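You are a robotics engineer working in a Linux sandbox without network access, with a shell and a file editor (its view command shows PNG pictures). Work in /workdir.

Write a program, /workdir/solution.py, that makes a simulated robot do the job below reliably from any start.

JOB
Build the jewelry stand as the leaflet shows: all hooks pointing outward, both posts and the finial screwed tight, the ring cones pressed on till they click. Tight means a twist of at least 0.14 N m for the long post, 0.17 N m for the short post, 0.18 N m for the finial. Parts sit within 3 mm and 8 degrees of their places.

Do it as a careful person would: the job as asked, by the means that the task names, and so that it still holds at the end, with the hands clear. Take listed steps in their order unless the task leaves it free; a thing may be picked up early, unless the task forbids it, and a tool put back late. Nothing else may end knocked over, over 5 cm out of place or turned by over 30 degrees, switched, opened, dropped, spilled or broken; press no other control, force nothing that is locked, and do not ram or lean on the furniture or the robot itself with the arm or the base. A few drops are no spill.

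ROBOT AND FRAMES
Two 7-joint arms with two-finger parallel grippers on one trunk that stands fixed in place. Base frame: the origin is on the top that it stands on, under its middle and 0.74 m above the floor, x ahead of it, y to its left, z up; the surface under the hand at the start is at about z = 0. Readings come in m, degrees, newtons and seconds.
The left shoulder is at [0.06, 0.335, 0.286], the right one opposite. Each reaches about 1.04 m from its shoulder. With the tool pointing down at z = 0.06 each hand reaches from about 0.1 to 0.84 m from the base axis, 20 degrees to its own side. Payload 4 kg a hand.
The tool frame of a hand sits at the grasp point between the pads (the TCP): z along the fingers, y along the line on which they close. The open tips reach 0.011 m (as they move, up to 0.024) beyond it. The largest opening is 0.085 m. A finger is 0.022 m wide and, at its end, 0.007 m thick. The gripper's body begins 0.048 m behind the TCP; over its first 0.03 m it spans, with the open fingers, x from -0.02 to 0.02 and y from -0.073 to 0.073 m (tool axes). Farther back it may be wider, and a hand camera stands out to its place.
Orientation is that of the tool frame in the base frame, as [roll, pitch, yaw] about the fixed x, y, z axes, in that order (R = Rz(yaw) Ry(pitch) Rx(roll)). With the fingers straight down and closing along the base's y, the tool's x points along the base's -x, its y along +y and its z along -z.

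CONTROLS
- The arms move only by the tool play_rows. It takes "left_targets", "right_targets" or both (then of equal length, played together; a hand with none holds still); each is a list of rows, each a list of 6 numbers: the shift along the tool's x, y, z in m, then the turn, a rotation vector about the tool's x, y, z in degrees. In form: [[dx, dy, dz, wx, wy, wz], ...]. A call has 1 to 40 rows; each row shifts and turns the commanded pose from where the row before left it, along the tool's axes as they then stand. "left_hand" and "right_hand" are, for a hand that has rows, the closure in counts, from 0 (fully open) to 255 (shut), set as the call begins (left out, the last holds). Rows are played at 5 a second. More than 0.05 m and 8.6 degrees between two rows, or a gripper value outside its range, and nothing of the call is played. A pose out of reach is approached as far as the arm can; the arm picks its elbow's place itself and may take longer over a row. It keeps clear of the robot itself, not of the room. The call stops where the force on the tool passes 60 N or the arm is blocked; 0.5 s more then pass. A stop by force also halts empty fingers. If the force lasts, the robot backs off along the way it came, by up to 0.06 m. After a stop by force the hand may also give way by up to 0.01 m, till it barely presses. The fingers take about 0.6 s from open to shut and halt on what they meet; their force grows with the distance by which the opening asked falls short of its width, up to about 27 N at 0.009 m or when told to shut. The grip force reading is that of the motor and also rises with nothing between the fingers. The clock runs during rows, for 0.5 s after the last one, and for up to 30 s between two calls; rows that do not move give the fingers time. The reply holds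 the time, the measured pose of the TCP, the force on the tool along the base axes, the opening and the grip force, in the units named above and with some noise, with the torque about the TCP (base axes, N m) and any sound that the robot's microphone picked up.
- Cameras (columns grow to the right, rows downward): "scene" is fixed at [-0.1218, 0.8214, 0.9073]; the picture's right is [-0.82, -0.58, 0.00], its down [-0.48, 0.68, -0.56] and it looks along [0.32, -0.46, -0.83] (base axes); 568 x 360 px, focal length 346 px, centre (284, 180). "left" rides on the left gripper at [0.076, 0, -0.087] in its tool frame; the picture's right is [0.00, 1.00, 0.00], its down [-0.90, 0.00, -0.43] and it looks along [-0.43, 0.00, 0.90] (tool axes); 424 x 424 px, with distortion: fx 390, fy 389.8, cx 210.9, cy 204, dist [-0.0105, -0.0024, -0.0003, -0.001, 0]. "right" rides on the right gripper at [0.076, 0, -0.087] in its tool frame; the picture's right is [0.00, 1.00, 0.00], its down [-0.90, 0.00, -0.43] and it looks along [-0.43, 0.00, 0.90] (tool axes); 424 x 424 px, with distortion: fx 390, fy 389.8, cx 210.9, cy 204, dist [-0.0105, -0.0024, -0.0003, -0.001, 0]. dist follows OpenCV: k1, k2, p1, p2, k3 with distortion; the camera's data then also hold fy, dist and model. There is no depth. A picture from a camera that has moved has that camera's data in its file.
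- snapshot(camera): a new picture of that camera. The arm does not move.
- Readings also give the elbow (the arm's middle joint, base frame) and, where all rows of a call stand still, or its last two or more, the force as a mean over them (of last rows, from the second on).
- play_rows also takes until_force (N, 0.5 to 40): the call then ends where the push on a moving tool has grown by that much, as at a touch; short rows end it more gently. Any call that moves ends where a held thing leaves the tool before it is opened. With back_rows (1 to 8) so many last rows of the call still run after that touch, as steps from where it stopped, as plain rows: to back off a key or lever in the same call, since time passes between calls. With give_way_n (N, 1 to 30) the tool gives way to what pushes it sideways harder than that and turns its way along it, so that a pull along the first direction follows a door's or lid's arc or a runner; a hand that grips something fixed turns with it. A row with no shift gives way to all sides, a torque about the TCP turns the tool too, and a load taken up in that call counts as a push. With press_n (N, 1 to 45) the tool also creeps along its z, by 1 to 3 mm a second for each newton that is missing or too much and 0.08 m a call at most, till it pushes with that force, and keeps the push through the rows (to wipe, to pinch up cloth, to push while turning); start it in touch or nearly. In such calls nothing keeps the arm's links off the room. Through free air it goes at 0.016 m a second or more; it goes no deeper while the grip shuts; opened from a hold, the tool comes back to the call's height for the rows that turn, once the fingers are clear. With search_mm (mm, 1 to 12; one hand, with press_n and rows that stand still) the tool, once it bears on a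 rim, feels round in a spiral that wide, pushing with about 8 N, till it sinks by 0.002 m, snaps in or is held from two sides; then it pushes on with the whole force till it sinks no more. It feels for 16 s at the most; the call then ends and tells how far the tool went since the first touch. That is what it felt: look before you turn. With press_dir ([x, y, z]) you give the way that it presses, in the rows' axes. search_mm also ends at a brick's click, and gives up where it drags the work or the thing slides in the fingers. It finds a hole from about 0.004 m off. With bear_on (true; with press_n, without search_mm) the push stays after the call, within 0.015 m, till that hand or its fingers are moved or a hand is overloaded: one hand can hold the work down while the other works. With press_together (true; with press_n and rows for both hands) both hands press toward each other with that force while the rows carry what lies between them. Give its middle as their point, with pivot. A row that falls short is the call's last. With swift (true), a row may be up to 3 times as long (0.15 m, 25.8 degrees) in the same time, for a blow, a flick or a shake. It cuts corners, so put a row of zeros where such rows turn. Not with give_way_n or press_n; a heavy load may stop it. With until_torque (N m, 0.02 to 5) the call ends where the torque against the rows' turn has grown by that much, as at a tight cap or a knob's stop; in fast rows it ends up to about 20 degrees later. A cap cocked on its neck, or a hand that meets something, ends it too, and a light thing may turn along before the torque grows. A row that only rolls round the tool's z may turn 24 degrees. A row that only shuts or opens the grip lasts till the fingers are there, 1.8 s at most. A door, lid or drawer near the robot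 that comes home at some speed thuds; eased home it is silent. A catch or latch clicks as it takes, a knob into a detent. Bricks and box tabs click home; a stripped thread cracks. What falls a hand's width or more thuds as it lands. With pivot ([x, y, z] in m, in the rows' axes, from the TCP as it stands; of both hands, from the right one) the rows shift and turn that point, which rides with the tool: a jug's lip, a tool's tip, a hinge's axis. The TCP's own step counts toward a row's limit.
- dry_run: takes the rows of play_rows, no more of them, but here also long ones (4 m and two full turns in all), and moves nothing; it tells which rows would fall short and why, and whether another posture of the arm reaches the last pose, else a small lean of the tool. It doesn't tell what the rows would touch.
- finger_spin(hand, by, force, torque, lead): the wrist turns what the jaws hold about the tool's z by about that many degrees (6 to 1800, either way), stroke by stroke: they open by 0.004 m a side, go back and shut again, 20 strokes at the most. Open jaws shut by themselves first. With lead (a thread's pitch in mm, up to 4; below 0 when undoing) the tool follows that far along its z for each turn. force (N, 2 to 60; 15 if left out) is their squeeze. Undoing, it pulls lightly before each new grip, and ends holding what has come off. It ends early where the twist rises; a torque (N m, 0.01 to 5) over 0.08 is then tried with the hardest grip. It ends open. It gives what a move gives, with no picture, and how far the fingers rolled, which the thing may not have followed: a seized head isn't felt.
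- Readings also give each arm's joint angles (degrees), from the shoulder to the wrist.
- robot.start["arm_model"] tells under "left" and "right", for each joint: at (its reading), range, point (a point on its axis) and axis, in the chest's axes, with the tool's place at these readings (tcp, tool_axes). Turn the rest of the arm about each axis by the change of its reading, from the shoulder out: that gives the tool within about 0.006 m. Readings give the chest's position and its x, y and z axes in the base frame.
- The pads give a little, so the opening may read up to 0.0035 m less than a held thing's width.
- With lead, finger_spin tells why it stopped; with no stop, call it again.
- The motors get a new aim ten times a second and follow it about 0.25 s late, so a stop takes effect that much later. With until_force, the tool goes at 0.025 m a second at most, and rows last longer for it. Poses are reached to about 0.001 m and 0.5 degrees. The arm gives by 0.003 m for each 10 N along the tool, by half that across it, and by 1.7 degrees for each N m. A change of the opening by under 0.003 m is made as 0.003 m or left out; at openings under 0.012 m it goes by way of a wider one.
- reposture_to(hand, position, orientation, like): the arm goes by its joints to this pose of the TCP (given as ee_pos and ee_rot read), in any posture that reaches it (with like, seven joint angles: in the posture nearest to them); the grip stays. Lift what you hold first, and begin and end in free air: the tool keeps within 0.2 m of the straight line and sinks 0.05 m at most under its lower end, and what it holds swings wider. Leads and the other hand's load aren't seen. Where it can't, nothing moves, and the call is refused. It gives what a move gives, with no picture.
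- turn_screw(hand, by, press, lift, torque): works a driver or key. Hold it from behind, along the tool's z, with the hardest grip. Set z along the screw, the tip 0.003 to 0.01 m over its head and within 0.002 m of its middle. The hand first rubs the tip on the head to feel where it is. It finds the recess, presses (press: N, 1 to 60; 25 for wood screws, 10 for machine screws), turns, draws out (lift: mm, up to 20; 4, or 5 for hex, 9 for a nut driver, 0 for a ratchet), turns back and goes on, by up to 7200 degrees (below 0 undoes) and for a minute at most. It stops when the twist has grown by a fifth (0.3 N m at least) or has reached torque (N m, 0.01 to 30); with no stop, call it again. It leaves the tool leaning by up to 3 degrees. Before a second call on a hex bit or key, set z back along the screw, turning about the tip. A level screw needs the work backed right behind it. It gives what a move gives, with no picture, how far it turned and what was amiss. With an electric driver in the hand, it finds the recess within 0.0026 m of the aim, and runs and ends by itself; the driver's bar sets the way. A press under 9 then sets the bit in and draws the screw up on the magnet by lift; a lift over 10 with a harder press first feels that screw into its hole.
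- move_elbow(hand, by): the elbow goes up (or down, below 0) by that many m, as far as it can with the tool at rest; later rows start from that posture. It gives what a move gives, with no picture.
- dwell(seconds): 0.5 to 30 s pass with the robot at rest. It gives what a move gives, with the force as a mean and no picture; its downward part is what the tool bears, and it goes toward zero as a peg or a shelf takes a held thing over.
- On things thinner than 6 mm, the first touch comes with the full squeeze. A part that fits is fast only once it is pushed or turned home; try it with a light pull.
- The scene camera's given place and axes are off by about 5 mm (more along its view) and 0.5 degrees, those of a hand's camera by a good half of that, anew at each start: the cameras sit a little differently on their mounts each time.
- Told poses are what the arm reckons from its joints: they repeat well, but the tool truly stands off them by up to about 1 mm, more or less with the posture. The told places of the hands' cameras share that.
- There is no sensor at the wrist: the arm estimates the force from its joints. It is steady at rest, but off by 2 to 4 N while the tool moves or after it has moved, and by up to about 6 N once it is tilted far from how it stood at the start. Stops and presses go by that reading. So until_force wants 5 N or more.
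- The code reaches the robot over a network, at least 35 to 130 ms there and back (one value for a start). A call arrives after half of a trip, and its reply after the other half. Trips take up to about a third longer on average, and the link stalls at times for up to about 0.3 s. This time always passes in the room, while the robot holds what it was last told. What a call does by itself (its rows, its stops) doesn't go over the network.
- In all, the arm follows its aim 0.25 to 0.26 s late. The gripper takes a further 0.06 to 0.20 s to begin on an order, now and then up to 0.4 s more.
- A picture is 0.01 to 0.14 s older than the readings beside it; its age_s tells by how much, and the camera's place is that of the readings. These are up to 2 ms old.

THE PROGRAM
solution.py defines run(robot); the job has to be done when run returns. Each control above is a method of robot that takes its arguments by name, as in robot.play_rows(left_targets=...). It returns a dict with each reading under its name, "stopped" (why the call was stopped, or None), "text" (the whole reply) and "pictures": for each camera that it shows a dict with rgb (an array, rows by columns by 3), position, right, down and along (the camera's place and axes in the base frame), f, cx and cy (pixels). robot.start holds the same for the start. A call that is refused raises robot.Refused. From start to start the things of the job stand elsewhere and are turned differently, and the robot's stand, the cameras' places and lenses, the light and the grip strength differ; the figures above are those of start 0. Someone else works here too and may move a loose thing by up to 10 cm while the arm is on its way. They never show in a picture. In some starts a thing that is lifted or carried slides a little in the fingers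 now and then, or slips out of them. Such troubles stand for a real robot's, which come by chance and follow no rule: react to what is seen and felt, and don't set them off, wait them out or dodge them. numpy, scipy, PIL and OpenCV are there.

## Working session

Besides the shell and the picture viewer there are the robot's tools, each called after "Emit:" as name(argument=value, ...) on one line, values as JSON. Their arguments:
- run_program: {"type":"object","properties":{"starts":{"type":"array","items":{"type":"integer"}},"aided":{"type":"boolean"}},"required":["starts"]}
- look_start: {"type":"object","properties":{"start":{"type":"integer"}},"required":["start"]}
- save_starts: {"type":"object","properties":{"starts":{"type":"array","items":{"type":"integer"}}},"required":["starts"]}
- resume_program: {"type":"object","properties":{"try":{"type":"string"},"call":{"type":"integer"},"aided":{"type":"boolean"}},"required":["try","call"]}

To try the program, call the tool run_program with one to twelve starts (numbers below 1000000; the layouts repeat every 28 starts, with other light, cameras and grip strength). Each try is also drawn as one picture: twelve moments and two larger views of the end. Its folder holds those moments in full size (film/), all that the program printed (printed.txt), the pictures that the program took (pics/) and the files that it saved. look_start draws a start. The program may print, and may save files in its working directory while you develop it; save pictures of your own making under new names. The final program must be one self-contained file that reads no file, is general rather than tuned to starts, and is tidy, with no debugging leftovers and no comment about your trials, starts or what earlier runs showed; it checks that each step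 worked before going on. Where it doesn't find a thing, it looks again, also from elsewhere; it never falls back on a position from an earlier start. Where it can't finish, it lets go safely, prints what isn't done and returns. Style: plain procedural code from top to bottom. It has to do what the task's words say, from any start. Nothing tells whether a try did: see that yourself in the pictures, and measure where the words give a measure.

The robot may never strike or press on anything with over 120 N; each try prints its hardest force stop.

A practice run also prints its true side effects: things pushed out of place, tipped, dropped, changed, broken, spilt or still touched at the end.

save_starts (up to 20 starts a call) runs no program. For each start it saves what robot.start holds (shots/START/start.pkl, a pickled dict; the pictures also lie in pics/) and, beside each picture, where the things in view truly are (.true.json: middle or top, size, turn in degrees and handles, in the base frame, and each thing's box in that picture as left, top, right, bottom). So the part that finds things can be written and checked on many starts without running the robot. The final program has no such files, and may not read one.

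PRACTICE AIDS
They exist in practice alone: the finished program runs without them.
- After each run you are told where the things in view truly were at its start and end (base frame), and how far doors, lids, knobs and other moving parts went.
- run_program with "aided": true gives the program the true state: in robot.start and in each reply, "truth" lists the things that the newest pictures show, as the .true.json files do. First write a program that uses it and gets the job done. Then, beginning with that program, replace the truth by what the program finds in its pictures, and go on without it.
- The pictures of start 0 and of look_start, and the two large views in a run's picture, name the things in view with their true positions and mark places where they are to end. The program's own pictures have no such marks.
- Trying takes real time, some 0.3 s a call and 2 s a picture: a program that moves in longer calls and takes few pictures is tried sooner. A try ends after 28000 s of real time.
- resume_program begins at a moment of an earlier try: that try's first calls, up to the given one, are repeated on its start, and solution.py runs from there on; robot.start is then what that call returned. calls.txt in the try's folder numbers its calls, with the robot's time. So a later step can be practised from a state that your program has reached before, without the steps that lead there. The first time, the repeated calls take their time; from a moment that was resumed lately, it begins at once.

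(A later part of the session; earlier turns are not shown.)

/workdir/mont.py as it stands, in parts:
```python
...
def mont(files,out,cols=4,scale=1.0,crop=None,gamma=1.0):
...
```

Emit:
run_program(starts=[2001,2003,2004,2007,2008,2010,2013,2015,2017,2019,2020,2022])

```text
start 2001: the program ran to its end; ended at 2308 s after 832 calls; force stops 0; side effects: none; picture: runs/046_start2001/film.png
truly, at the start (base frame, m): marble slab middle [0.382, 0.254, 0.016], turned -135.0 degrees; earring dish middle [0.359, 0.456, 0.013], turned 11.0 degrees; two-sided mirror middle [0.601, 0.359, 0.041], turned -140.0 degrees; six-way hub middle [0.351, 0.004, 0.013], turned -138.0 degrees; long hook middle [0.526, 0.134, 0.007], turned -75.0 degrees; long hook middle [0.183, 0.086, 0.007], turned 7.0 degrees; long hook middle [0.037, 0.157, 0.009], turned 150.0 degrees; long hook middle [0.121, -0.083, 0.007], turned 50.0 degrees; long hook middle [0.226, -0.196, 0.007], turned -35.0 degrees; long hook middle [0.274, -0.058, 0.007], turned -113.0 degrees; four-way hub middle [0.661, 0.273, 0.013], turned -46.0 degrees; short hook middle [0.719, 0.449, 0.007], turned -46.0 degrees; short hook middle [0.531, 0.584, 0.007], turned -165.0 degrees; short hook middle [0.457, 0.474, 0.007], turned -52.0 degrees; short hook middle [0.64, 0.49, 0.007], turned 79.0 degrees; ring cone middle [0.449, 0.172, 0.008], turned 180.0 degrees
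truly, at the end (base frame, m): marble slab middle [0.382, 0.254, 0.016], turned -135.0 degrees; earring dish middle [0.439, 0.351, 0.031], turned -25.0 degrees; two-sided mirror middle [0.485, 0.292, 0.059], turned -135.0 degrees; six-way hub middle [0.382, 0.254, 0.101], turned -134.0 degrees; long hook middle [0.318, 0.27, 0.108], turned 165.0 degrees; long hook middle [0.364, 0.319, 0.106], turned 106.0 degrees; long hook middle [0.337, 0.207, 0.108], turned -133.0 degrees; long hook middle [0.446, 0.239, 0.108], turned -14.0 degrees; long hook middle [0.428, 0.302, 0.106], turned 46.0 degrees; long hook middle [0.4, 0.191, 0.108], turned -74.0 degrees; four-way hub middle [0.382, 0.254, 0.167], turned 44.0 degrees; short hook middle [0.342, 0.216, 0.174], turned -136.0 degrees; short hook middle [0.421, 0.214, 0.174], turned -46.0 degrees; short hook middle [0.343, 0.295, 0.174], turned 134.0 degrees; short hook middle [0.423, 0.293, 0.174], turned 44.0 degrees; ring cone middle [0.346, 0.163, 0.047], turned -150.0 degrees
At the mirror: the mirror is not where it was.
At the six-way hub: the short post is not where it was.
At the long hook: the long hook slipped out of the fingers.
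At the four-way hub: the four-way hub does not look as expected.
At the four-way hub: there was no way to fit a four-way hub.
At the four-way hub: there was no way to fit a four-way hub.
At the short hook: there was no way to fit a short hook.
At the short hook: there was no way to fit a short hook.
The stand is built.

start 2003: the program ran to its end; ended at 2127 s after 758 calls; force stops 0; side effects: none; picture: runs/046_start2003/film.png
truly, at the start (base frame, m): marble slab middle [0.289, 0.26, 0.016], turned -90.0 degrees; earring dish middle [0.562, 0.584, 0.013], turned -79.0 degrees; two-sided mirror middle [0.315, 0.466, 0.041], turned -90.0 degrees; six-way hub middle [0.449, 0.022, 0.013], turned -170.0 degrees; long hook middle [0.239, 0.004, 0.007], turned 169.0 degrees; long hook middle [0.132, 0.063, 0.007], turned 71.0 degrees; long hook middle [0.228, -0.059, 0.007], turned 173.0 degrees; long hook middle [0.575, -0.011, 0.007], turned -3.0 degrees; four-way hub middle [0.451, 0.337, 0.013], turned -50.0 degrees; short hook middle [0.471, 0.661, 0.007], turned -170.0 degrees; short hook middle [0.35, 0.71, 0.007], turned 119.0 degrees; short hook middle [0.096, 0.416, 0.007], turned -29.0 degrees; short hook middle [0.426, 0.586, 0.007], turned 71.0 degrees; ring cone middle [0.386, -0.072, 0.008], turned 24.0 degrees; ring cone middle [0.129, -0.042, 0.008], turned -116.0 degrees; ring cone middle [0.491, -0.092, 0.008], turned -39.0 degrees
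truly, at the end (base frame, m): marble slab middle [0.289, 0.259, 0.016], turned -90.0 degrees; earring dish middle [0.262, 0.368, 0.031], turned -89.0 degrees; two-sided mirror middle [0.335, 0.359, 0.059], turned -90.0 degrees; six-way hub middle [0.289, 0.259, 0.101], turned -151.0 degrees; long hook middle [0.291, 0.326, 0.106], turned 89.0 degrees; long hook middle [0.347, 0.29, 0.108], turned 27.0 degrees; long hook middle [0.232, 0.227, 0.108], turned -151.0 degrees; long hook middle [0.232, 0.294, 0.106], turned 149.0 degrees; long hook middle [0.345, 0.225, 0.108], turned -32.0 degrees; long hook middle [0.287, 0.193, 0.108], turned -92.0 degrees; four-way hub middle [0.288, 0.259, 0.167], turned -89.0 degrees; short hook middle [0.289, 0.203, 0.174], turned -89.0 degrees; short hook middle [0.344, 0.259, 0.174], turned 1.0 degrees; short hook middle [0.288, 0.315, 0.174], turned 91.0 degrees; short hook middle [0.232, 0.258, 0.174], turned -180.0 degrees; ring cone middle [0.248, 0.169, 0.047], turned 34.0 degrees
At the short hook: the short hook lies otherwise than expected.
At the finial: the finial was not gripped well.
At the finial: the finial is not where it was.
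The stand is built.

start 2004: the program ran to its end; ended at 2343 s after 847 calls; force stops 0; side effects: none; picture: runs/046_start2004/film.png
truly, at the start (base frame, m): marble slab middle [0.29, -0.05, 0.016], turned -90.0 degrees; earring dish middle [0.507, -0.047, 0.013], turned -170.0 degrees; two-sided mirror middle [0.262, 0.173, 0.041], turned -102.0 degrees; six-way hub middle [0.526, -0.377, 0.013], turned 91.0 degrees; long hook middle [0.269, -0.248, 0.007], turned 89.0 degrees; long hook middle [0.283, -0.528, 0.007], turned 180.0 degrees; long hook middle [0.474, -0.15, 0.007], turned -92.0 degrees; long hook middle [0.095, -0.426, 0.007], turned -96.0 degrees; long hook middle [0.228, -0.599, 0.007], turned -136.0 degrees; long hook middle [0.435, -0.539, 0.007], turned -32.0 degrees; four-way hub middle [0.489, 0.193, 0.013], turned -95.0 degrees; short hook middle [0.207, 0.358, 0.007], turned -138.0 degrees; short hook middle [0.385, 0.205, 0.007], turned -114.0 degrees; short hook middle [0.483, 0.07, 0.007], turned -106.0 degrees; short hook middle [0.186, 0.043, 0.007], turned -56.0 degrees; ring cone middle [0.183, -0.276, 0.008], turned -126.0 degrees
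truly, at the end (base frame, m): marble slab middle [0.29, -0.05, 0.016], turned -90.0 degrees; earring dish middle [0.263, 0.058, 0.031], turned 179.0 degrees; short hook middle [0.235, -0.05, 0.174], turned 180.0 degrees; ring cone middle [0.33, -0.14, 0.047], turned 119.0 degrees; ring cone middle [0.29, -0.175, 0.047], turned 106.0 degrees
At the six-way hub: the six-way hub was not gripped well.
At the six-way hub: the six-way hub is not where it was.
At the long hook: the long hook slipped out of the fingers.
At the long hook: the long hook slipped out of the fingers.
At the long hook: the long hook sits badly in the fingers.
At the short hook: there was no way to fit a short hook.
The stand is built.

start 2007: the program ran to its end; ended at 2708 s after 950 calls; force stops 0; side effects: none; picture: runs/046_start2007/film.png
truly, at the start (base frame, m): marble slab middle [0.24, 0.1, 0.016], turned -90.0 degrees; earring dish middle [0.302, 0.475, 0.013], turned 169.0 degrees; two-sided mirror middle [0.332, 0.339, 0.041], turned -94.0 degrees; six-way hub middle [0.407, 0.093, 0.013], turned -150.0 degrees; long hook middle [0.338, -0.111, 0.007], turned 54.0 degrees; long hook middle [0.424, -0.186, 0.007], turned 121.0 degrees; long hook middle [0.07, -0.22, 0.007], turned 45.0 degrees; long hook middle [0.123, -0.017, 0.007], turned -78.0 degrees; long hook middle [0.17, -0.232, 0.007], turned 2.0 degrees; long hook middle [0.345, -0.344, 0.007], turned 29.0 degrees; four-way hub middle [0.459, 0.344, 0.013], turned 144.0 degrees; short hook middle [0.009, 0.412, 0.007], turned -1.0 degrees; short hook middle [0.203, 0.304, 0.007], turned 118.0 degrees; short hook middle [0.071, 0.234, 0.007], turned 33.0 degrees; ring cone middle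 [0.117, 0.071, 0.008], turned -128.0 degrees; ring cone middle [0.068, -0.108, 0.008], turned -157.0 degrees
truly, at the end (base frame, m): marble slab middle [0.24, 0.1, 0.016], turned -90.0 degrees; earring dish middle [0.212, 0.208, 0.031], turned 79.0 degrees; two-sided mirror middle [0.286, 0.2, 0.059], turned -90.0 degrees; six-way hub middle [0.24, 0.101, 0.101], turned -90.0 degrees; long hook middle [0.24, 0.168, 0.106], turned 90.0 degrees; long hook middle [0.298, 0.067, 0.106], turned -30.0 degrees; long hook middle [0.184, 0.135, 0.108], turned 146.0 degrees; long hook middle [0.298, 0.131, 0.108], turned 25.0 degrees; long hook middle [0.182, 0.068, 0.106], turned -150.0 degrees; long hook middle [0.24, 0.035, 0.108], turned -88.0 degrees; four-way hub middle [0.24, 0.1, 0.167], turned 88.0 degrees; short hook middle [0.185, 0.101, 0.174], turned 179.0 degrees; short hook middle [0.239, 0.044, 0.174], turned -92.0 degrees; short hook middle [0.296, 0.097, 0.174], turned -3.0 degrees; short hook middle [0.242, 0.155, 0.174], turned 88.0 degrees; ring cone middle [0.2, 0.01, 0.047], turned 60.0 degrees
At the cone: the left arm finds no clear way.
At the cone: the left arm finds no clear way.
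At the cone: the left arm finds no clear way.
At the long hook: there was no way to fit a long hook.
At the short post: the short post slipped out of the fingers.
At the four-way hub: there was no way to fit a four-way hub.
At the four-way hub: the four-way hub is not where it was.
At the short hook: the short hook slipped out of the fingers.
The stand is built.

start 2008: the program ran to its end; ended at 2282 s after 835 calls; force stops 0; side effects: none; picture: runs/046_start2008/film.png
truly, at the start (base frame, m): marble slab middle [0.299, -0.149, 0.016], turned -89.0 degrees; two-sided mirror middle [0.292, 0.074, 0.041], turned -91.0 degrees; six-way hub middle [0.469, -0.398, 0.013], turned 67.0 degrees; long hook middle [0.373, -0.543, 0.007], turned -93.0 degrees; long hook middle [0.468, -0.517, 0.007], turned 15.0 degrees; long hook middle [0.365, -0.655, 0.007], turned -80.0 degrees; long hook middle [0.274, -0.458, 0.007], turned -42.0 degrees; four-way hub middle [0.475, 0.113, 0.013], turned 5.0 degrees; short hook middle [0.146, 0.081, 0.007], turned -46.0 degrees; short hook middle [0.224, 0.21, 0.008], turned -68.0 degrees; ring cone middle [0.09, -0.534, 0.008], turned 125.0 degrees; ring cone middle [0.231, -0.371, 0.008], turned 175.0 degrees; ring cone middle [0.057, -0.228, 0.008], turned -99.0 degrees; long post middle [0.47, -0.237, 0.054], turned -81.0 degrees; short post middle [0.442, -0.057, 0.013], turned -104.0 degrees; finial middle [0.129, -0.223, 0.014], turned 21.0 degrees
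truly, at the end (base frame, m): marble slab middle [0.299, -0.148, 0.016], turned -89.0 degrees; earring dish middle [0.269, -0.041, 0.031], turned 4.0 degrees; two-sided mirror middle [0.344, -0.047, 0.059], turned -89.0 degrees; six-way hub middle [0.299, -0.148, 0.101], turned 93.0 degrees; long hook middle [0.296, -0.082, 0.106], turned 92.0 degrees; long hook middle [0.301, -0.215, 0.108], turned -88.0 degrees; long hook middle [0.357, -0.179, 0.108], turned -27.0 degrees; long hook middle [0.24, -0.117, 0.106], turned 153.0 degrees; long hook middle [0.354, -0.113, 0.107], turned 33.0 degrees; long hook middle [0.242, -0.183, 0.108], turned -149.0 degrees; four-way hub middle [0.299, -0.149, 0.167], turned -2.0 degrees; short hook middle [0.3, -0.093, 0.174], turned 88.0 degrees; short hook middle [0.296, -0.205, 0.174], turned -93.0 degrees; short hook middle [0.354, -0.151, 0.174], turned -4.0 degrees; short hook middle [0.243, -0.147, 0.174], turned 179.0 degrees; ring cone middle [0.34, -0.238, 0.047], turned -89.0 degrees
At the short hook: the short hook is not where it was.
At the short hook: there was no way to fit a short hook.
At the finial: the finial does not look as expected.
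At the finial: the finial was not gripped well.
At the finial: the finial does not look as expected.
The stand is built.

start 2010: the program ran to its end; ended at 2489 s after 882 calls; force stops 0; side effects: none; picture: runs/046_start2010/film.png
truly, at the start (base frame, m): marble slab middle [0.29, 0.05, 0.016], turned -90.0 degrees; earring dish middle [0.143, 0.268, 0.013], turned -103.0 degrees; two-sided mirror middle [0.367, 0.262, 0.041], turned -89.0 degrees; six-way hub middle [0.421, -0.154, 0.013], turned 90.0 degrees; long hook middle [0.088, -0.196, 0.007], turned 92.0 degrees; long hook middle [0.435, -0.363, 0.007], turned 154.0 degrees; long hook middle [0.283, -0.131, 0.014], turned 66.0 degrees; long hook middle [0.187, -0.199, 0.007], turned -143.0 degrees; long hook middle [0.223, -0.361, 0.007], turned 4.0 degrees; long hook middle [0.206, -0.437, 0.007], turned -31.0 degrees; four-way hub middle [0.523, 0.36, 0.013], turned -169.0 degrees; short hook middle [0.139, 0.444, 0.007], turned 77.0 degrees; short hook middle [0.448, 0.499, 0.007], turned 85.0 degrees; short hook middle [0.371, 0.43, 0.007], turned -50.0 degrees; short hook middle [0.415, 0.151, 0.007], turned -45.0 degrees; ring cone middle [0.152, 0.012, 0.008], turned -98.0 degrees
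truly, at the end (base frame, m): marble slab middle [0.29, 0.05, 0.016], turned -90.0 degrees; earring dish middle [0.262, 0.158, 0.031], turned -69.0 degrees; two-sided mirror middle [0.336, 0.15, 0.059], turned -90.0 degrees; six-way hub middle [0.29, 0.05, 0.101], turned 148.0 degrees; long hook middle [0.234, 0.085, 0.108], turned 148.0 degrees; long hook middle [0.288, -0.016, 0.108], turned -92.0 degrees; long hook middle [0.231, 0.018, 0.106], turned -152.0 degrees; long hook middle [0.292, 0.117, 0.106], turned 88.0 degrees; long hook middle [0.346, 0.015, 0.106], turned -32.0 degrees; long hook middle [0.348, 0.081, 0.107], turned 28.0 degrees; four-way hub middle [0.29, 0.05, 0.167], turned -178.0 degrees; short hook middle [0.293, -0.006, 0.174], turned -87.0 degrees; short hook middle [0.346, 0.052, 0.174], turned 2.0 degrees; short hook middle [0.235, 0.047, 0.174], turned -178.0 degrees; short hook middle [0.288, 0.105, 0.174], turned 92.0 degrees; ring cone middle [0.25, -0.04, 0.047], turned 136.0 degrees
At the cone: the cone slipped out of the fingers.
At the long hook: the long hook slipped out of the fingers.
At the long hook: the long hook does not look as expected.
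At the long hook: there was no way to fit a long hook.
At the long hook: the long hook was not gripped well.
At the long hook: the long hook does not look as expected.
At the short hook: the short hook slipped out of the fingers.
At the short hook: the short hook is not where it was.
At the short hook: the short hook is not where it was.
The stand is built.

start 2013: the program ran to its end; ended at 2607 s after 928 calls; force stops 0; side effects: none; picture: runs/046_start2013/film.png
truly, at the start (base frame, m): marble slab middle [0.279, -0.053, 0.016], turned -91.0 degrees; earring dish middle [0.17, 0.155, 0.013], turned 50.0 degrees; two-sided mirror middle [0.285, 0.155, 0.041], turned -72.0 degrees; six-way hub middle [0.461, -0.277, 0.013], turned -75.0 degrees; long hook middle [0.493, -0.039, 0.007], turned -106.0 degrees; long hook middle [0.14, -0.46, 0.007], turned 51.0 degrees; long hook middle [0.449, -0.589, 0.007], turned 122.0 degrees; long hook middle [0.111, -0.45, 0.007], turned -150.0 degrees; long hook middle [0.272, -0.337, 0.007], turned 97.0 degrees; long hook middle [0.392, -0.385, 0.007], turned 40.0 degrees; short hook middle [0.466, 0.041, 0.007], turned -17.0 degrees; short hook middle [0.193, 0.255, 0.007], turned -150.0 degrees; ring cone middle [0.141, -0.3, 0.008], turned 155.0 degrees; ring cone middle [0.227, -0.433, 0.008], turned -64.0 degrees; ring cone middle [0.487, -0.408, 0.008], turned 174.0 degrees; long post middle [0.407, -0.104, 0.054], turned -61.0 degrees
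truly, at the end (base frame, m): marble slab middle [0.243, -0.062, 0.016], turned -91.0 degrees; six-way hub middle [0.243, -0.062, 0.101], turned -90.0 degrees; long hook middle [0.241, -0.127, 0.108], turned -95.0 degrees; long hook middle [0.301, -0.095, 0.106], turned -30.0 degrees; four-way hub middle [0.243, -0.062, 0.167], turned -92.0 degrees; short hook middle [0.299, -0.064, 0.174], turned -3.0 degrees; short hook middle [0.241, -0.118, 0.174], turned -92.0 degrees; ring cone middle [0.24, -0.187, 0.047], turned -21.0 degrees; ring cone middle [0.28, -0.153, 0.047], turned -92.0 degrees; long post middle [0.243, -0.062, 0.072], turned -72.0 degrees; finial middle [0.243, -0.062, 0.199], turned -81.0 degrees
At the mirror: the stand does not look as expected.
At the long hook: there was no way to fit a long hook.
At the long hook: there was no way to fit a long hook.
At the long hook: the long hook does not look as expected.
At the long hook: there is no room to grip the long hook.
At the long hook: a long hook was missing.
At the long hook: there was no way to fit a long hook.
At the long hook: the long hook does not look as expected.
At the long hook: a long hook was missing.
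At the long hook: there was no way to fit a long hook.
At the short hook: the short hook is not where it was.
At the short hook: the right arm finds no clear way.
The stand is built.

start 2015: the program ran to its end; ended at 2058 s after 724 calls; force stops 0; side effects: none; picture: runs/046_start2015/film.png
truly, at the start (base frame, m): marble slab middle [0.29, -0.05, 0.016], turned -90.0 degrees; earring dish middle [0.136, 0.181, 0.013], turned -124.0 degrees; two-sided mirror middle [0.326, 0.167, 0.041], turned -105.0 degrees; six-way hub middle [0.534, -0.445, 0.013], turned -19.0 degrees; long hook middle [0.39, -0.323, 0.007], turned 0.0 degrees; long hook middle [0.383, -0.457, 0.007], turned 118.0 degrees; long hook middle [0.563, -0.323, 0.007], turned -81.0 degrees; long hook middle [0.432, -0.576, 0.007], turned -171.0 degrees; long hook middle [0.197, -0.335, 0.007], turned 20.0 degrees; long hook middle [0.172, -0.467, 0.007], turned 14.0 degrees; four-way hub middle [0.447, 0.223, 0.013], turned -90.0 degrees; short hook middle [0.558, 0.314, 0.007], turned -33.0 degrees; short hook middle [0.458, 0.026, 0.007], turned -23.0 degrees; ring cone middle [0.491, -0.149, 0.008], turned -63.0 degrees; ring cone middle [0.404, -0.21, 0.008], turned 81.0 degrees; long post middle [0.406, -0.151, 0.054], turned -86.0 degrees
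truly, at the end (base frame, m): marble slab middle [0.289, -0.05, 0.016], turned -90.0 degrees; earring dish middle [0.261, 0.058, 0.031], turned 166.0 degrees; two-sided mirror middle [0.335, 0.051, 0.059], turned -90.0 degrees; six-way hub middle [0.29, -0.049, 0.101], turned 30.0 degrees; long hook middle [0.232, -0.016, 0.106], turned 150.0 degrees; long hook middle [0.347, -0.017, 0.108], turned 29.0 degrees; long hook middle [0.29, -0.115, 0.108], turned -90.0 degrees; long hook middle [0.348, -0.083, 0.106], turned -30.0 degrees; long hook middle [0.232, -0.083, 0.106], turned -150.0 degrees; long hook middle [0.289, 0.017, 0.108], turned 90.0 degrees; four-way hub middle [0.289, -0.049, 0.167], turned -90.0 degrees; short hook middle [0.29, -0.105, 0.174], turned -90.0 degrees; short hook middle [0.345, -0.049, 0.174], turned 0.0 degrees; short hook middle [0.289, 0.007, 0.174], turned 90.0 degrees; short hook middle [0.233, -0.049, 0.174], turned -178.0 degrees; ring cone middle [0.329, -0.14, 0.047], turned 177.0 degrees
At the short hook: there is no room to grip the short hook.
The stand is built.

start 2017: the program did not end by itself; ended at 1106 s after 438 calls; force stops 0; side effects: none; picture: runs/046_start2017/film.png
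truly, at the start (base frame, m): marble slab middle [0.29, 0.25, 0.016], turned -90.0 degrees; earring dish middle [0.422, 0.292, 0.013], turned -12.0 degrees; two-sided mirror middle [0.361, 0.458, 0.041], turned -99.0 degrees; six-way hub middle [0.453, 0.01, 0.013], turned -70.0 degrees; long hook middle [0.166, -0.244, 0.007], turned -89.0 degrees; long hook middle [0.158, 0.261, 0.007], turned 105.0 degrees; long hook middle [0.311, -0.018, 0.02], turned -163.0 degrees; long hook middle [0.118, 0.034, 0.007], turned 159.0 degrees; long hook middle [0.365, -0.107, 0.007], turned 93.0 degrees; four-way hub middle [0.531, 0.571, 0.013], turned -84.0 degrees; short hook middle [0.357, 0.574, 0.007], turned 151.0 degrees; short hook middle [0.435, 0.562, 0.007], turned -145.0 degrees; short hook middle [0.38, 0.693, 0.007], turned -169.0 degrees; ring cone middle [0.486, 0.211, 0.008], turned 154.0 degrees; ring cone middle [0.056, 0.207, 0.008], turned 7.0 degrees; ring cone middle [0.504, -0.115, 0.008], turned 113.0 degrees
truly, at the end (base frame, m): marble slab middle [0.291, 0.25, 0.016], turned -90.0 degrees; earring dish middle [0.263, 0.358, 0.031], turned 57.0 degrees; two-sided mirror middle [0.336, 0.35, 0.059], turned -90.0 degrees; six-way hub middle [0.291, 0.25, 0.101], turned -31.0 degrees; long hook middle [0.349, 0.282, 0.108], turned 29.0 degrees; long hook middle [0.289, 0.184, 0.108], turned -91.0 degrees; long hook middle [0.234, 0.285, 0.106], turned 149.0 degrees; long hook middle [0.337, 0.277, 0.027], turned 32.0 degrees; long hook middle [0.347, 0.215, 0.108], turned -32.0 degrees; long hook middle [0.232, 0.218, 0.106], turned -151.0 degrees; ring cone middle [0.331, 0.16, 0.047], turned -120.0 degrees; ring cone middle [0.251, 0.16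, 0.047], turned 151.0 degrees; ring cone middle [0.291, 0.125, 0.047], turned -108.0 degrees; long post middle [0.291, 0.25, 0.072], turned -45.0 degrees; short post middle [0.463, 0.451, 0.013], turned -113.0 degrees; finial middle [0.141, 0.198, 0.014], turned 5.0 degrees
At the dish: the dish is not where it was.
At the long hook: the long hook did not stay in its seat.
At the long hook: the long hook is not where it was.
At the long hook: there was no way to fit a long hook.
At the long hook: there was no way to fit a long hook.
At the long hook: there was no way to fit a long hook.

start 2019: the program ran to its end; ended at 2460 s after 872 calls; force stops 0; side effects: none; picture: runs/046_start2019/film.png
truly, at the start (base frame, m): marble slab middle [0.356, 0.068, 0.016], turned 4.0 degrees; two-sided mirror middle [0.362, 0.272, 0.041], turned -105.0 degrees; six-way hub middle [0.462, -0.167, 0.013], turned -87.0 degrees; long hook middle [0.494, -0.311, 0.007], turned 73.0 degrees; long hook middle [0.234, -0.397, 0.007], turned -74.0 degrees; long hook middle [0.553, -0.224, 0.007], turned 1.0 degrees; long hook middle [0.353, -0.316, 0.007], turned 2.0 degrees; long hook middle [0.361, -0.238, 0.009], turned -49.0 degrees; four-way hub middle [0.543, 0.358, 0.013], turned -173.0 degrees; short hook middle [0.401, 0.527, 0.007], turned 156.0 degrees; short hook middle [0.143, 0.03, 0.007], turned -130.0 degrees; short hook middle [0.259, 0.534, 0.007], turned -148.0 degrees; short hook middle [0.39, 0.421, 0.007], turned -161.0 degrees; ring cone middle [0.153, -0.2, 0.008], turned 178.0 degrees; ring cone middle [0.176, -0.301, 0.008], turned -121.0 degrees; ring cone middle [0.452, -0.064, 0.008], turned -75.0 degrees
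truly, at the end (base frame, m): marble slab middle [0.356, 0.067, 0.016], turned 4.0 degrees; earring dish middle [0.25, 0.032, 0.031], turned -86.0 degrees; two-sided mirror middle [0.252, 0.107, 0.059], turned -176.0 degrees; six-way hub middle [0.356, 0.068, 0.101], turned -57.0 degrees; long hook middle [0.289, 0.064, 0.106], turned -177.0 degrees; long hook middle [0.422, 0.071, 0.106], turned 3.0 degrees; long hook middle [0.32, 0.124, 0.106], turned 123.0 degrees; long hook middle [0.391, 0.013, 0.108], turned -57.0 degrees; long hook middle [0.324, 0.009, 0.106], turned -117.0 degrees; long hook middle [0.386, 0.126, 0.108], turned 63.0 degrees; four-way hub middle [0.356, 0.067, 0.167], turned -88.0 degrees; short hook middle [0.412, 0.069, 0.174], turned 1.0 degrees; short hook middle [0.3, 0.065, 0.174], turned -177.0 degrees; short hook middle [0.354, 0.123, 0.174], turned 92.0 degrees; short hook middle [0.359, 0.011, 0.174], turned -86.0 degrees; ring cone middle [0.48, 0.075, 0.047], turned 68.0 degrees
At the cone: the cone lies otherwise than expected.
At the long hook: there was no way to fit a long hook.
At the long hook: there was no way to fit a long hook.
At the long hook: there was no way to fit a long hook.
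At the long hook: the long hook slipped out of the fingers.
At the long hook: the long hook sits badly in the fingers.
At the long hook: the long hook slipped out of the fingers.
At the finial: the finial does not look as expected.
The stand is built.

start 2020: the program ran to its end; ended at 2122 s after 749 calls; force stops 0; side effects: none; picture: runs/046_start2020/film.png
truly, at the start (base frame, m): marble slab middle [0.29, 0.25, 0.016], turned -90.0 degrees; earring dish middle [0.129, 0.426, 0.013], turned -31.0 degrees; two-sided mirror middle [0.378, 0.497, 0.041], turned -56.0 degrees; six-way hub middle [0.187, -0.007, 0.013], turned -119.0 degrees; long hook middle [0.408, 0.041, 0.007], turned -22.0 degrees; long hook middle [0.405, -0.098, 0.007], turned -122.0 degrees; long hook middle [0.55, -0.05, 0.007], turned 61.0 degrees; long hook middle [0.266, -0.069, 0.005], turned 98.0 degrees; four-way hub middle [0.446, 0.385, 0.013], turned 94.0 degrees; short hook middle [0.359, 0.613, 0.007], turned -98.0 degrees; short hook middle [0.484, 0.526, 0.007], turned -15.0 degrees; short hook middle [0.129, 0.651, 0.007], turned 52.0 degrees; short hook middle [0.16, 0.33, 0.007], turned -85.0 degrees; ring cone middle [0.468, 0.179, 0.008], turned 158.0 degrees; ring cone middle [0.429, -0.184, 0.008], turned -39.0 degrees; ring cone middle [0.154, 0.139, 0.008], turned -129.0 degrees
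truly, at the end (base frame, m): marble slab middle [0.29, 0.25, 0.016], turned -90.0 degrees; earring dish middle [0.262, 0.358, 0.031], turned -81.0 degrees; two-sided mirror middle [0.336, 0.35, 0.059], turned 90.0 degrees; six-way hub middle [0.29, 0.25, 0.101], turned -88.0 degrees; long hook middle [0.232, 0.281, 0.108], turned 152.0 degrees; long hook middle [0.346, 0.285, 0.108], turned 32.0 degrees; long hook middle [0.292, 0.184, 0.108], turned -89.0 degrees; long hook middle [0.234, 0.216, 0.108], turned -151.0 degrees; long hook middle [0.289, 0.315, 0.108], turned 90.0 degrees; long hook middle [0.349, 0.218, 0.106], turned -28.0 degrees; four-way hub middle [0.29, 0.25, 0.167], turned 90.0 degrees; short hook middle [0.29, 0.194, 0.174], turned -90.0 degrees; short hook middle [0.234, 0.251, 0.174], turned 180.0 degrees; short hook middle [0.346, 0.251, 0.174], turned 0.0 degrees; short hook middle [0.29, 0.306, 0.174], turned 88.0 degrees; ring cone middle [0.33, 0.16, 0.047], turned -107.0 degrees
At the short hook: the short hook was not gripped well.
At the short hook: the short hook was not gripped well.
At the short hook: the short hook lies otherwise than expected.
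The stand is built.

start 2022: the program ran to its end; ended at 2302 s after 832 calls; force stops 0; side effects: none; picture: runs/046_start2022/film.png
truly, at the start (base frame, m): marble slab middle [0.29, 0.05, 0.016], turned -90.0 degrees; earring dish middle [0.355, 0.405, 0.013], turned -124.0 degrees; two-sided mirror middle [0.351, 0.276, 0.041], turned -94.0 degrees; six-way hub middle [0.47, -0.325, 0.013], turned 99.0 degrees; long hook middle [0.435, 0.105, 0.007], turned -33.0 degrees; long hook middle [0.418, 0.016, 0.007], turned 148.0 degrees; long hook middle [0.129, -0.063, 0.007], turned -51.0 degrees; long hook middle [0.484, -0.141, 0.007], turned 121.0 degrees; long hook middle [0.17, -0.366, 0.007], turned -73.0 degrees; four-way hub middle [0.458, 0.221, 0.013], turned -152.0 degrees; short hook middle [0.428, 0.356, 0.007], turned 89.0 degrees; short hook middle [0.116, 0.26, 0.007], turned 93.0 degrees; short hook middle [0.584, 0.374, 0.007], turned -165.0 degrees; short hook middle [0.466, 0.423, 0.007], turned 172.0 degrees; ring cone middle [0.249, -0.177, 0.008], turned -80.0 degrees; ring cone middle [0.263, -0.447, 0.008], turned 81.0 degrees
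truly, at the end (base frame, m): marble slab middle [0.29, 0.05, 0.016], turned -90.0 degrees; earring dish middle [0.262, 0.158, 0.031], turned -174.0 degrees; two-sided mirror middle [0.336, 0.15, 0.059], turned -90.0 degrees; six-way hub middle [0.29, 0.051, 0.101], turned 149.0 degrees; long hook middle [0.234, 0.085, 0.108], turned 149.0 degrees; long hook middle [0.346, 0.016, 0.108], turned -32.0 degrees; long hook middle [0.232, 0.019, 0.108], turned -151.0 degrees; long hook middle [0.289, -0.016, 0.106], turned -91.0 degrees; four-way hub middle [0.29, 0.05, 0.167], turned -177.0 degrees; short hook middle [0.292, -0.006, 0.174], turned -89.0 degrees; short hook middle [0.287, 0.106, 0.174], turned 93.0 degrees; short hook middle [0.345, 0.053, 0.174], turned 3.0 degrees; short hook middle [0.234, 0.047, 0.174], turned -177.0 degrees; ring cone middle [0.29, -0.075, 0.047], turned 19.0 degrees; ring cone middle [0.33, -0.04, 0.047], turned -36.0 degrees; ring cone middle [0.25, -0.04, 0.047], turned 14.0 degrees
At the cone: the left arm finds no clear way.
At the long hook: the right arm finds no clear way.
At the long hook: the left arm finds no clear way.
At the short hook: the short hook is not where it was.
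The stand is built.
```

```bash
cd /workdir && ls -la --time-style=full-iso runs/046_start2017 runs/046_start2015 | head -30; cat runs/046_start2017/printed.txt; tail -50 runs/046_start2017/calls.txt | cut -c1-200
```

```text
runs/046_start2015:
total 1352
drwxr-xr-x   4 agent agent    4096 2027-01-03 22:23:01.917176412 +0000 .
drwxr-xr-x 176 agent agent    4096 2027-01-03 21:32:36.781312268 +0000 ..
-rw-r--r--   1 agent agent   16462 1970-01-01 00:00:00.000000000 +0000 calls.txt
drwxr-xr-x   2 agent agent    4096 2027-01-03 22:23:01.805176417 +0000 film
-rw-r--r--   1 agent agent 1223906 1970-01-01 00:00:00.000000000 +0000 film.png
drwxr-xr-x   2 agent agent   12288 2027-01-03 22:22:15.389178502 +0000 pics
-rw-r--r--   1 agent agent      80 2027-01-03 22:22:22.041178203 +0000 printed.txt
-rw-r--r--   1 agent agent  109124 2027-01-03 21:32:36.787100811 +0000 solution.py

runs/046_start2017:
total 1424
drwxr-xr-x   4 agent agent    4096 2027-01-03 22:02:57.769230489 +0000 .
drwxr-xr-x 176 agent agent    4096 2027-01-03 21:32:36.781312268 +0000 ..
-rw-r--r--   1 agent agent    9787 1970-01-01 00:00:00.000000000 +0000 calls.txt
drwxr-xr-x   2 agent agent    4096 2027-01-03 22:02:56.173230561 +0000 film
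-rw-r--r--   1 agent agent 1312696 1970-01-01 00:00:00.000000000 +0000 film.png
drwxr-xr-x   2 agent agent    4096 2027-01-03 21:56:52.787824628 +0000 pics
-rw-r--r--   1 agent agent     319 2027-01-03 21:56:54.637246797 +0000 printed.txt
-rw-r--r--   1 agent agent  109124 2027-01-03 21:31:33.738080974 +0000 solution.py
At the dish: the dish is not where it was.
At the long hook: the long hook did not stay in its seat.
At the long hook: the long hook is not where it was.
At the long hook: there was no way to fit a long hook.
At the long hook: there was no way to fit a long hook.
At the long hook: there was no way to fit a long hook.
387 990.4 s play_rows
388 993.4 s play_rows
389 995.7 s reposture_to
390 997.6 s reposture_to
391 999.5 s reposture_to
392 1001.2 s reposture_to
393 1001.3 s snapshot
394 1004.5 s play_rows
395 1006.0 s play_rows
396 1007.0 s play_rows
397 1008.8 s play_rows
398 1012.0 s reposture_to
399 1015.1 s reposture_to
400 1016.5 s play_rows
401 1016.5 s snapshot
402 1018.8 s play_rows
403 1021.0 s play_rows
404 1022.0 s play_rows
405 1025.0 s play_rows
406 1030.0 s reposture_to
407 1033.8 s reposture_to
408 1033.9 s snapshot
409 1037.3 s play_rows
410 1039.0 s play_rows
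411 1039.9 s play_rows
412 1041.7 s play_rows
413 1045.8 s reposture_to
414 1047.0 s play_rows
415 1047.1 s snapshot
416 1050.8 s play_rows
417 1052.9 s play_rows
418 1054.1 s play_rows
419 1057.1 s play_rows
420 1061.9 s reposture_to
421 1062.0 s snapshot
422 1064.5 s play_rows
423 1065.9 s play_rows
424 1068.9 s play_rows
425 1070.1 s play_rows
426 1071.9 s play_rows
427 1073.2 s play_rows
428 1073.3 s snapshot
429 1079.3 s reposture_to
430 1079.4 s snapshot
431 1086.2 s reposture_to
432 1086.3 s snapshot
433 1090.6 s reposture_to
434 1090.7 s snapshot
435 1105.5 s reposture_to
436 1105.6 s snapshot
```

View /workdir/runs/046_start2017/film.png

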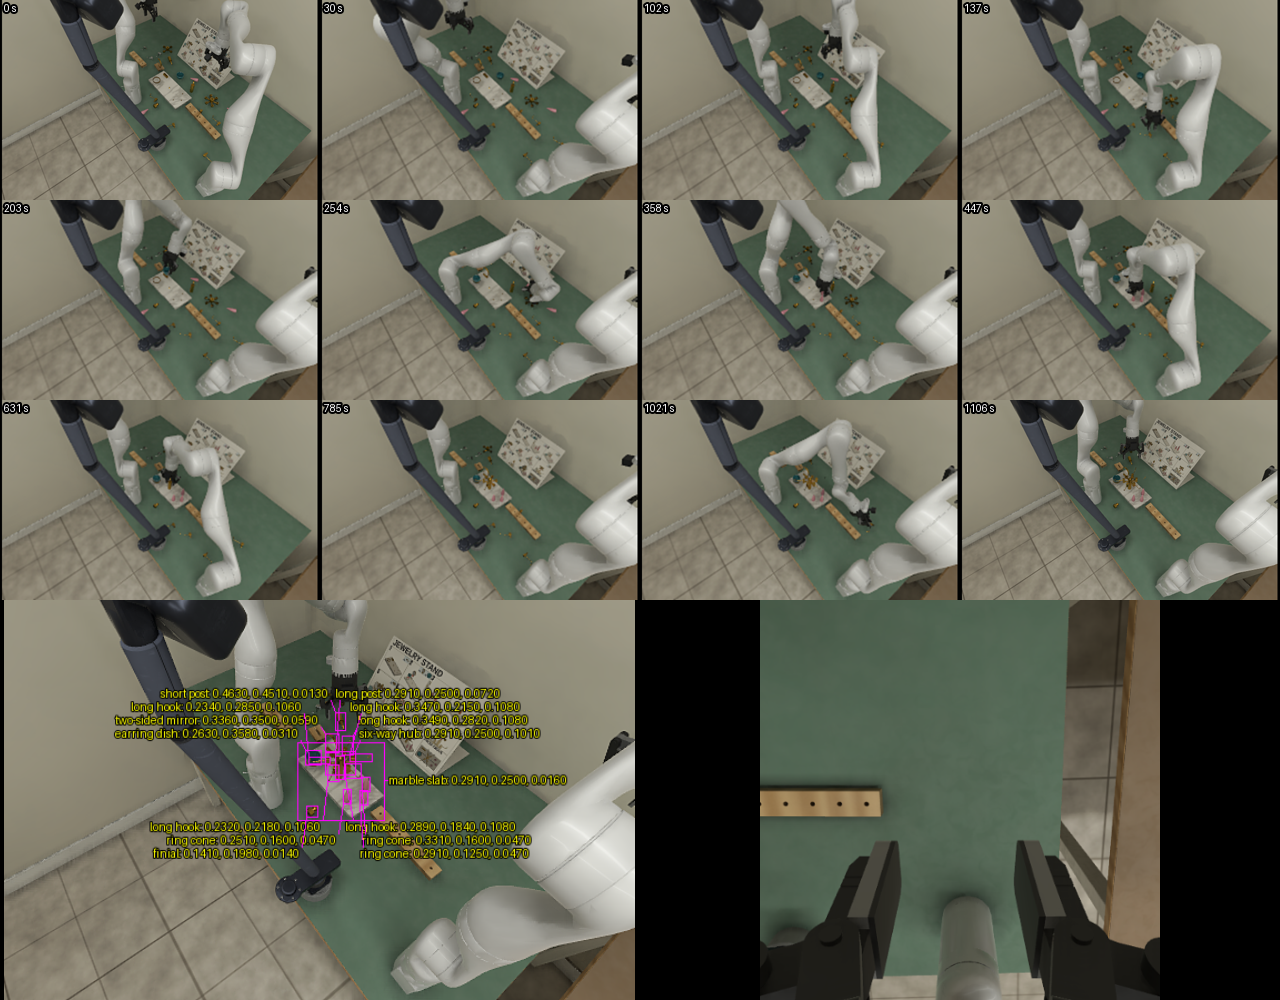

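```bash
cd /workdir && tail -2 runs/046_start2015/calls.txt; head -3 runs/046_start2015/calls.txt; free -m; cat /sys/fs/cgroup/memory.max /sys/fs/cgroup/memory.events /sys/fs/cgroup/memory.peak 2>/dev/null; dmesg 2>/dev/null | tail -5; ls -la --time-style=full-iso runs/046_start2017/pics | tail -8; ls runs/046_start2017/pics | wc -l; ps aux --sort=-rss | head -5 | cut -c1-200
```

```text
716 2054.7 s reposture_to
717 2058.0 s reposture_to
1 4.9 s reposture_to
2 12.6 s reposture_to
3 12.6 s snapshot
               total        used        free      shared  buff/cache   available
Mem:            3984         403        3171          13         673        3581
Swap:              0           0           0
-rw-r--r-- 1 agent agent    284 1970-01-01 00:00:00.000000000 +0000 482_left.json
-rw-r--r-- 1 agent agent 225987 1970-01-01 00:00:00.000000000 +0000 482_left.png
-rw-r--r-- 1 agent agent    281 1970-01-01 00:00:00.000000000 +0000 484_left.json
-rw-r--r-- 1 agent agent 224036 1970-01-01 00:00:00.000000000 +0000 484_left.png
-rw-r--r-- 1 agent agent    276 1970-01-01 00:00:00.000000000 +0000 486_left.json
-rw-r--r-- 1 agent agent 247140 1970-01-01 00:00:00.000000000 +0000 486_left.png
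-rw-r--r-- 1 agent agent    283 1970-01-01 00:00:00.000000000 +0000 488_left.json
-rw-r--r-- 1 agent agent 254044 1970-01-01 00:00:00.000000000 +0000 488_left.png
164
USER       PID %CPU %MEM    VSZ   RSS TTY      STAT START   TIME COMMAND
root         1  0.6  0.3  66624 13896 ?        S<Ll 05:32   7:03 /process_api --firecracker-init --addr 0.0.0.0:2024 --max-ws-buffer-size 32768 --block-local-connections --log-vsock-port 5002 --contro
agent    23384  0.0  0.1   7112  4228 ?        R    22:38   0:00 ps aux --sort=-rss
agent    23386  0.0  0.0   7696  3388 ?        S    22:38   0:00 cut -c1-200
```

```bash
cd /workdir && cat src/c_pictures.py | sed -n 1,125p; ls runs/046_start2017/pics/*.png | sed 's/.*\///' | tail -32 | tr '\n' ' '; cat mont.py; awk '$1>=270 && $1<=390' runs/046_start2017/calls.txt | awk '{printf "%s:%s%s ", $1, int($2), substr($4,1,1)}'
```

```text
# ---------------------------------------------------------------- pictures

def ramp(values, low, high):
    return np.clip((values - low) / (high - low), 0, 1).astype(np.float32)


def disc(radius):
    return cv2.getStructuringElement(cv2.MORPH_ELLIPSE, (2 * int(radius) + 1,) * 2)


def tidy(mask, radius):
    """A mask without its specks and thin streaks."""
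    return cv2.morphologyEx(mask.astype(np.uint8), cv2.MORPH_OPEN, disc(max(1, radius)))


def table_tint(camera, tint, light):
    """The table's tint and brightness in this camera: those of the greenest large area seen lately."""
    smooth = cv2.blur(tint, (9, 9))
    green = -smooth.mean(2) * (light > 25) * (np.abs(smooth[..., 0] - smooth[..., 1]) < 0.35)
    level = np.percentile(green, 93)
    chosen = np.abs(green - level) < 0.04
    if (level > 0.11 and chosen.mean() > 0.15) or camera not in state["table tint"]:
        middle = np.median(smooth[chosen], 0) if level > 0.11 else np.array([-0.2, -0.17])
        chosen = np.linalg.norm(smooth - middle, axis=2) < 0.06
        state["table tint"][camera] = (np.median(smooth[chosen], 0), np.median(light[chosen])) if chosen.any() else (middle, 100)
    return state["table tint"][camera]


def told_eye(picture):
    return make_pose(picture["position"], Rotation.from_matrix(np.array([picture["right"], picture["down"], picture["along"]]).T).as_matrix())


def make_view(camera, picture, width=None):
    """A straightened picture with its camera and, for each colour of the job, every pixel's share of it."""
    lens = np.array([[picture["f"], 0, picture["cx"]], [0, picture.get("fy", picture["f"]), picture["cy"]], [0, 0, 1]])
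    rgb = cv2.undistort(np.array(picture["rgb"], np.uint8), lens, np.array(picture.get("dist", np.zeros(5)))).astype(np.float32)
    soft = cv2.GaussianBlur(rgb, (0, 0), 0.7) + 3
    tint = np.log(soft[..., [0, 2]] / soft[..., 1:2])
    middle, level = table_tint(camera, tint, soft[..., 1])
    red, blue, light = tint[..., 0] - middle[0], tint[..., 1] - middle[1], soft[..., 1] / level
    view = {"camera": camera, "rgb": rgb, "lens": lens, "told": told_eye(picture), "width": width, "light": light, "oddities": [],
            "shades": np.log(rgb + 0.25 * level),
            "table": ramp(np.hypot(red, blue), 0.14, 0.07),
            "brass": ramp(blue, -0.1, -0.4) * ramp(-blue - 0.8 * red, -0.06, 0.08),
            "wood": ramp(red, 0.22, 0.32) * ramp(blue, 0.0, -0.08) * ramp(-blue - 0.8 * red, 0.08, -0.04),
            "pink": ramp(red, 0.24, 0.4) * ramp(blue, -0.05, 0.05),
            "teal": ramp(red, -0.06, -0.22),
            "marble": ramp(red, 0.04, 0.14) * ramp(blue, -0.16, -0.04) * ramp(red, 0.42, 0.32),
            "finger": ramp(red, 0.04, 0.16) * ramp(blue, -0.3, -0.1) * ramp(light, 1.7, 1.3)}
    size = 0.001 * lens[0, 0] / view["told"][2, 3]
    pale = tidy(sum(view[colour] for colour in ("table", "wood", "brass", "pink", "teal")) < 0.5, 2 * size)
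    view["pale"] = tidy(cv2.morphologyEx(tidy(pale, 6 * size), cv2.MORPH_CLOSE, disc(7 * size)), 22 * size)
    view["pale"] = cv2.dilate(view["pale"], disc(11 * size)) & pale | view["pale"]
    others = view["pale"] | tidy(view["wood"] > 0.5, 3 * size) | tidy(view["pink"] + view["teal"] > 0.5, 2 * size)
    view["silver"] = ramp(np.hypot(np.maximum(red, 0), blue), 0.06, 0.17) * (1 - cv2.dilate(others, disc(3)))
    aim_view(view)
    return view


def aim_view(view):
    """Sets a view's camera from the calibration and marks the pixels that the fingers leave free."""
    camera = view["camera"]
    view["eye"] = view["told"] @ state["mount error"].get(camera, np.eye(4))
    view["free"] = np.ones(view["rgb"].shape[:2], np.uint8)
    if view["width"] is not None:
        view["tool"] = view["told"] @ inverse(state["mount"][camera])
        fingers = silhouette(view, placed(pads(view["width"]) + finger_links(view["width"]), view["tool"]))
        view["free"] = 1 - cv2.dilate(fingers, disc(3 if camera in state["mount error"] else 20))
    view["slab"] = silhouette(view, placed(SHAPE["slab"], state["slab"]["pose"]) if state["slab"] else [])
    view["metal"] = np.maximum(view["brass"], view["silver"] * (1 - cv2.dilate(view["slab"], disc(4))))


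def project(view, points):
    local = (points - view["eye"][:3, 3]) @ view["eye"][:3, :3]
    return local[:, :2] / np.maximum(local[:, 2:], 0.01) * np.diag(view["lens"])[:2] + view["lens"][:2, 2]


def back_project(view, pixels, height):
    """Where the rays through some pixels meet a level plane."""
    pixels = np.atleast_2d(pixels)
    rays = np.c_[(pixels - view["lens"][:2, 2]) / np.diag(view["lens"])[:2], np.ones(len(pixels))] @ view["eye"][:3, :3].T
    return view["eye"][:3, 3] + rays * (height - view["eye"][2, 3]) / np.minimum(rays[:, 2:], -0.01)


def paint(outlines, size):
    mask = np.zeros(size, np.uint8)
    for outline in outlines:
        cv2.fillConvexPoly(mask, cv2.convexHull(np.round(outline.clip(-9000, 9000) * 16).astype(np.int32)), 1, shift=4)
    return mask


def silhouette(view, solids):
    return paint([project(view, solid) for solid in solids], view["free"].shape)


def pick_pixels(image, pixels):
    """The values of an image at whole pixels, and zero outside it."""
    column, row = np.round(pixels).astype(int).T
    inside = (column >= 0) & (column < image.shape[1]) & (row >= 0) & (row < image.shape[0])
    return np.where(inside, image[row.clip(0, image.shape[0] - 1), column.clip(0, image.shape[1] - 1)], 0)


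def sample(image, pixels):
    return cv2.remap(image, pixels.astype(np.float32), None, cv2.INTER_LINEAR, borderMode=cv2.BORDER_REPLICATE)


def contour(view, solids, free):
    """Points along the outline that some solids show in a view, with their pixels, outward normals and the share in sight."""
    flats, points, normals = [project(view, solid) for solid in solids], [], []
    for solid, flat in zip(solids, flats):
        first = cv2.convexHull(flat.astype(np.float32), returnPoints=False).ravel()
        second = np.roll(first, -1)
        sides = flat[second] - flat[first]
        lengths = np.linalg.norm(sides, axis=1) + 1e-9
        ends = np.r_[0, np.cumsum(lengths)]
        along = np.linspace(0, ends[-1], int(np.clip(ends[-1] / 2, 4, 400)) + 2)[1:-1]
        side = np.searchsorted(ends, along) - 1
        part = ((along - ends[side]) / lengths[side])[:, None]
        points.append(solid[first[side]] * (1 - part) + solid[second[side]] * part)
        normals.append(sides[side, ::-1] * [1, -1] / lengths[side, None])
    points, normals = np.vstack(points), np.vstack(normals)
    pixels = project(view, points)
    covered = paint([2 * flat + 0.5 for flat in flats], 2 * np.array(free.shape))
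307_right.png 317_right.png 319_right.png 326_right.png 333_right.png 337_right.png 343_right.png 350_right.png 355_left.png 364_left.png 372_left.png 375_right.png 382_right.png 390_right.png 393_right.png 398_right.png 400_right.png 407_right.png 415_left.png 424_left.png 432_left.png 434_left.png 443_left.png 451_left.png 459_left.png 466_left.png 472_left.png 479_left.png 482_left.png 484_left.png 486_left.png 488_left.png import sys,cv2,numpy as np,os
def mont(files,out,cols=4,scale=1.0,crop=None,gamma=1.0):
    ims=[]
    for f in files:
        im=cv2.imread(f) if isinstance(f,str) else f
        if crop: im=im[crop[1]:crop[3],crop[0]:crop[2]]
        im=cv2.resize(im,None,fx=scale,fy=scale,interpolation=cv2.INTER_CUBIC if scale>=1 else cv2.INTER_AREA)
        if gamma!=1: im=(255*(im/255.)**gamma).astype(np.uint8)
        im=im.copy()
        if isinstance(f,str): cv2.putText(im,os.path.basename(f)[:-4],(3,14),0,0.5,(0,255,255),1)
        ims.append(im)
    h=max(i.shape[0] for i in ims);w=max(i.shape[1] for i in ims)
    ims=[np.pad(i,((0,h-i.shape[0]),(0,w-i.shape[1]),(0,0))) for i in ims]
    while len(ims)%cols: ims.append(np.zeros_like(ims[0]))
    cv2.imwrite(out,np.vstack([np.hstack(ims[i:i+cols]) for i in range(0,len(ims),cols)]))
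270:700p 271:701p 272:703p 273:703s 274:709r 275:709s 276:712p 277:714p 278:715p 279:718p 280:722r 281:726r 282:726s 283:728p 284:730p 285:733p 286:734p 287:736p 288:737p 289:737s 290:744r 291:747r 292:747s 293:753p 294:755p 295:756p 296:759p 297:768r 298:768s 299:770p 300:771p 301:774p 302:776p 303:778p 304:779p 305:779s 306:785r 307:792r 308:799r 309:799s 310:802p 311:804p 312:805p 313:808p 314:814r 315:817r 316:819r 317:821r 318:821s 319:823p 320:824p 321:828p 322:829p 323:831p 324:832p 325:832s 326:838r 327:843r 328:843s 329:845p 330:848p 331:849p 332:852p 333:860r 334:867r 335:868s 336:870p 337:872p 338:875p 339:876p 340:878p 341:879p 342:879s 343:882r 344:886r 345:886s 346:893r 347:896r 348:899r 349:902r 350:902s 351:910r 352:910s 353:914p 354:916p 355:917p 356:920p 357:923r 358:924s 359:927p 360:928p 361:929p 362:931p 363:935r 364:940r 365:945r 366:945s 367:947p 368:950p 369:951p 370:954p 371:958r 372:961r 373:963r 374:965r 375:965s 376:967p 377:969p 378:972p 379:974p 380:975p 381:977p 382:977s 383:984r 384:985s 385:987p 386:989p 387:990p 388:993p 389:995r 390:997r 
```

```bash
cd /workdir && python - <<'E'
from mont import mont
d='runs/046_start2017/pics/'
mont([d+n+'.png' for n in '375_right 382_right 390_right 393_right 398_right 400_right 484_left 488_left'.split()],'tmp/a.png',4,0.9,gamma=0.8)
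E
```

```text
(no output)
```

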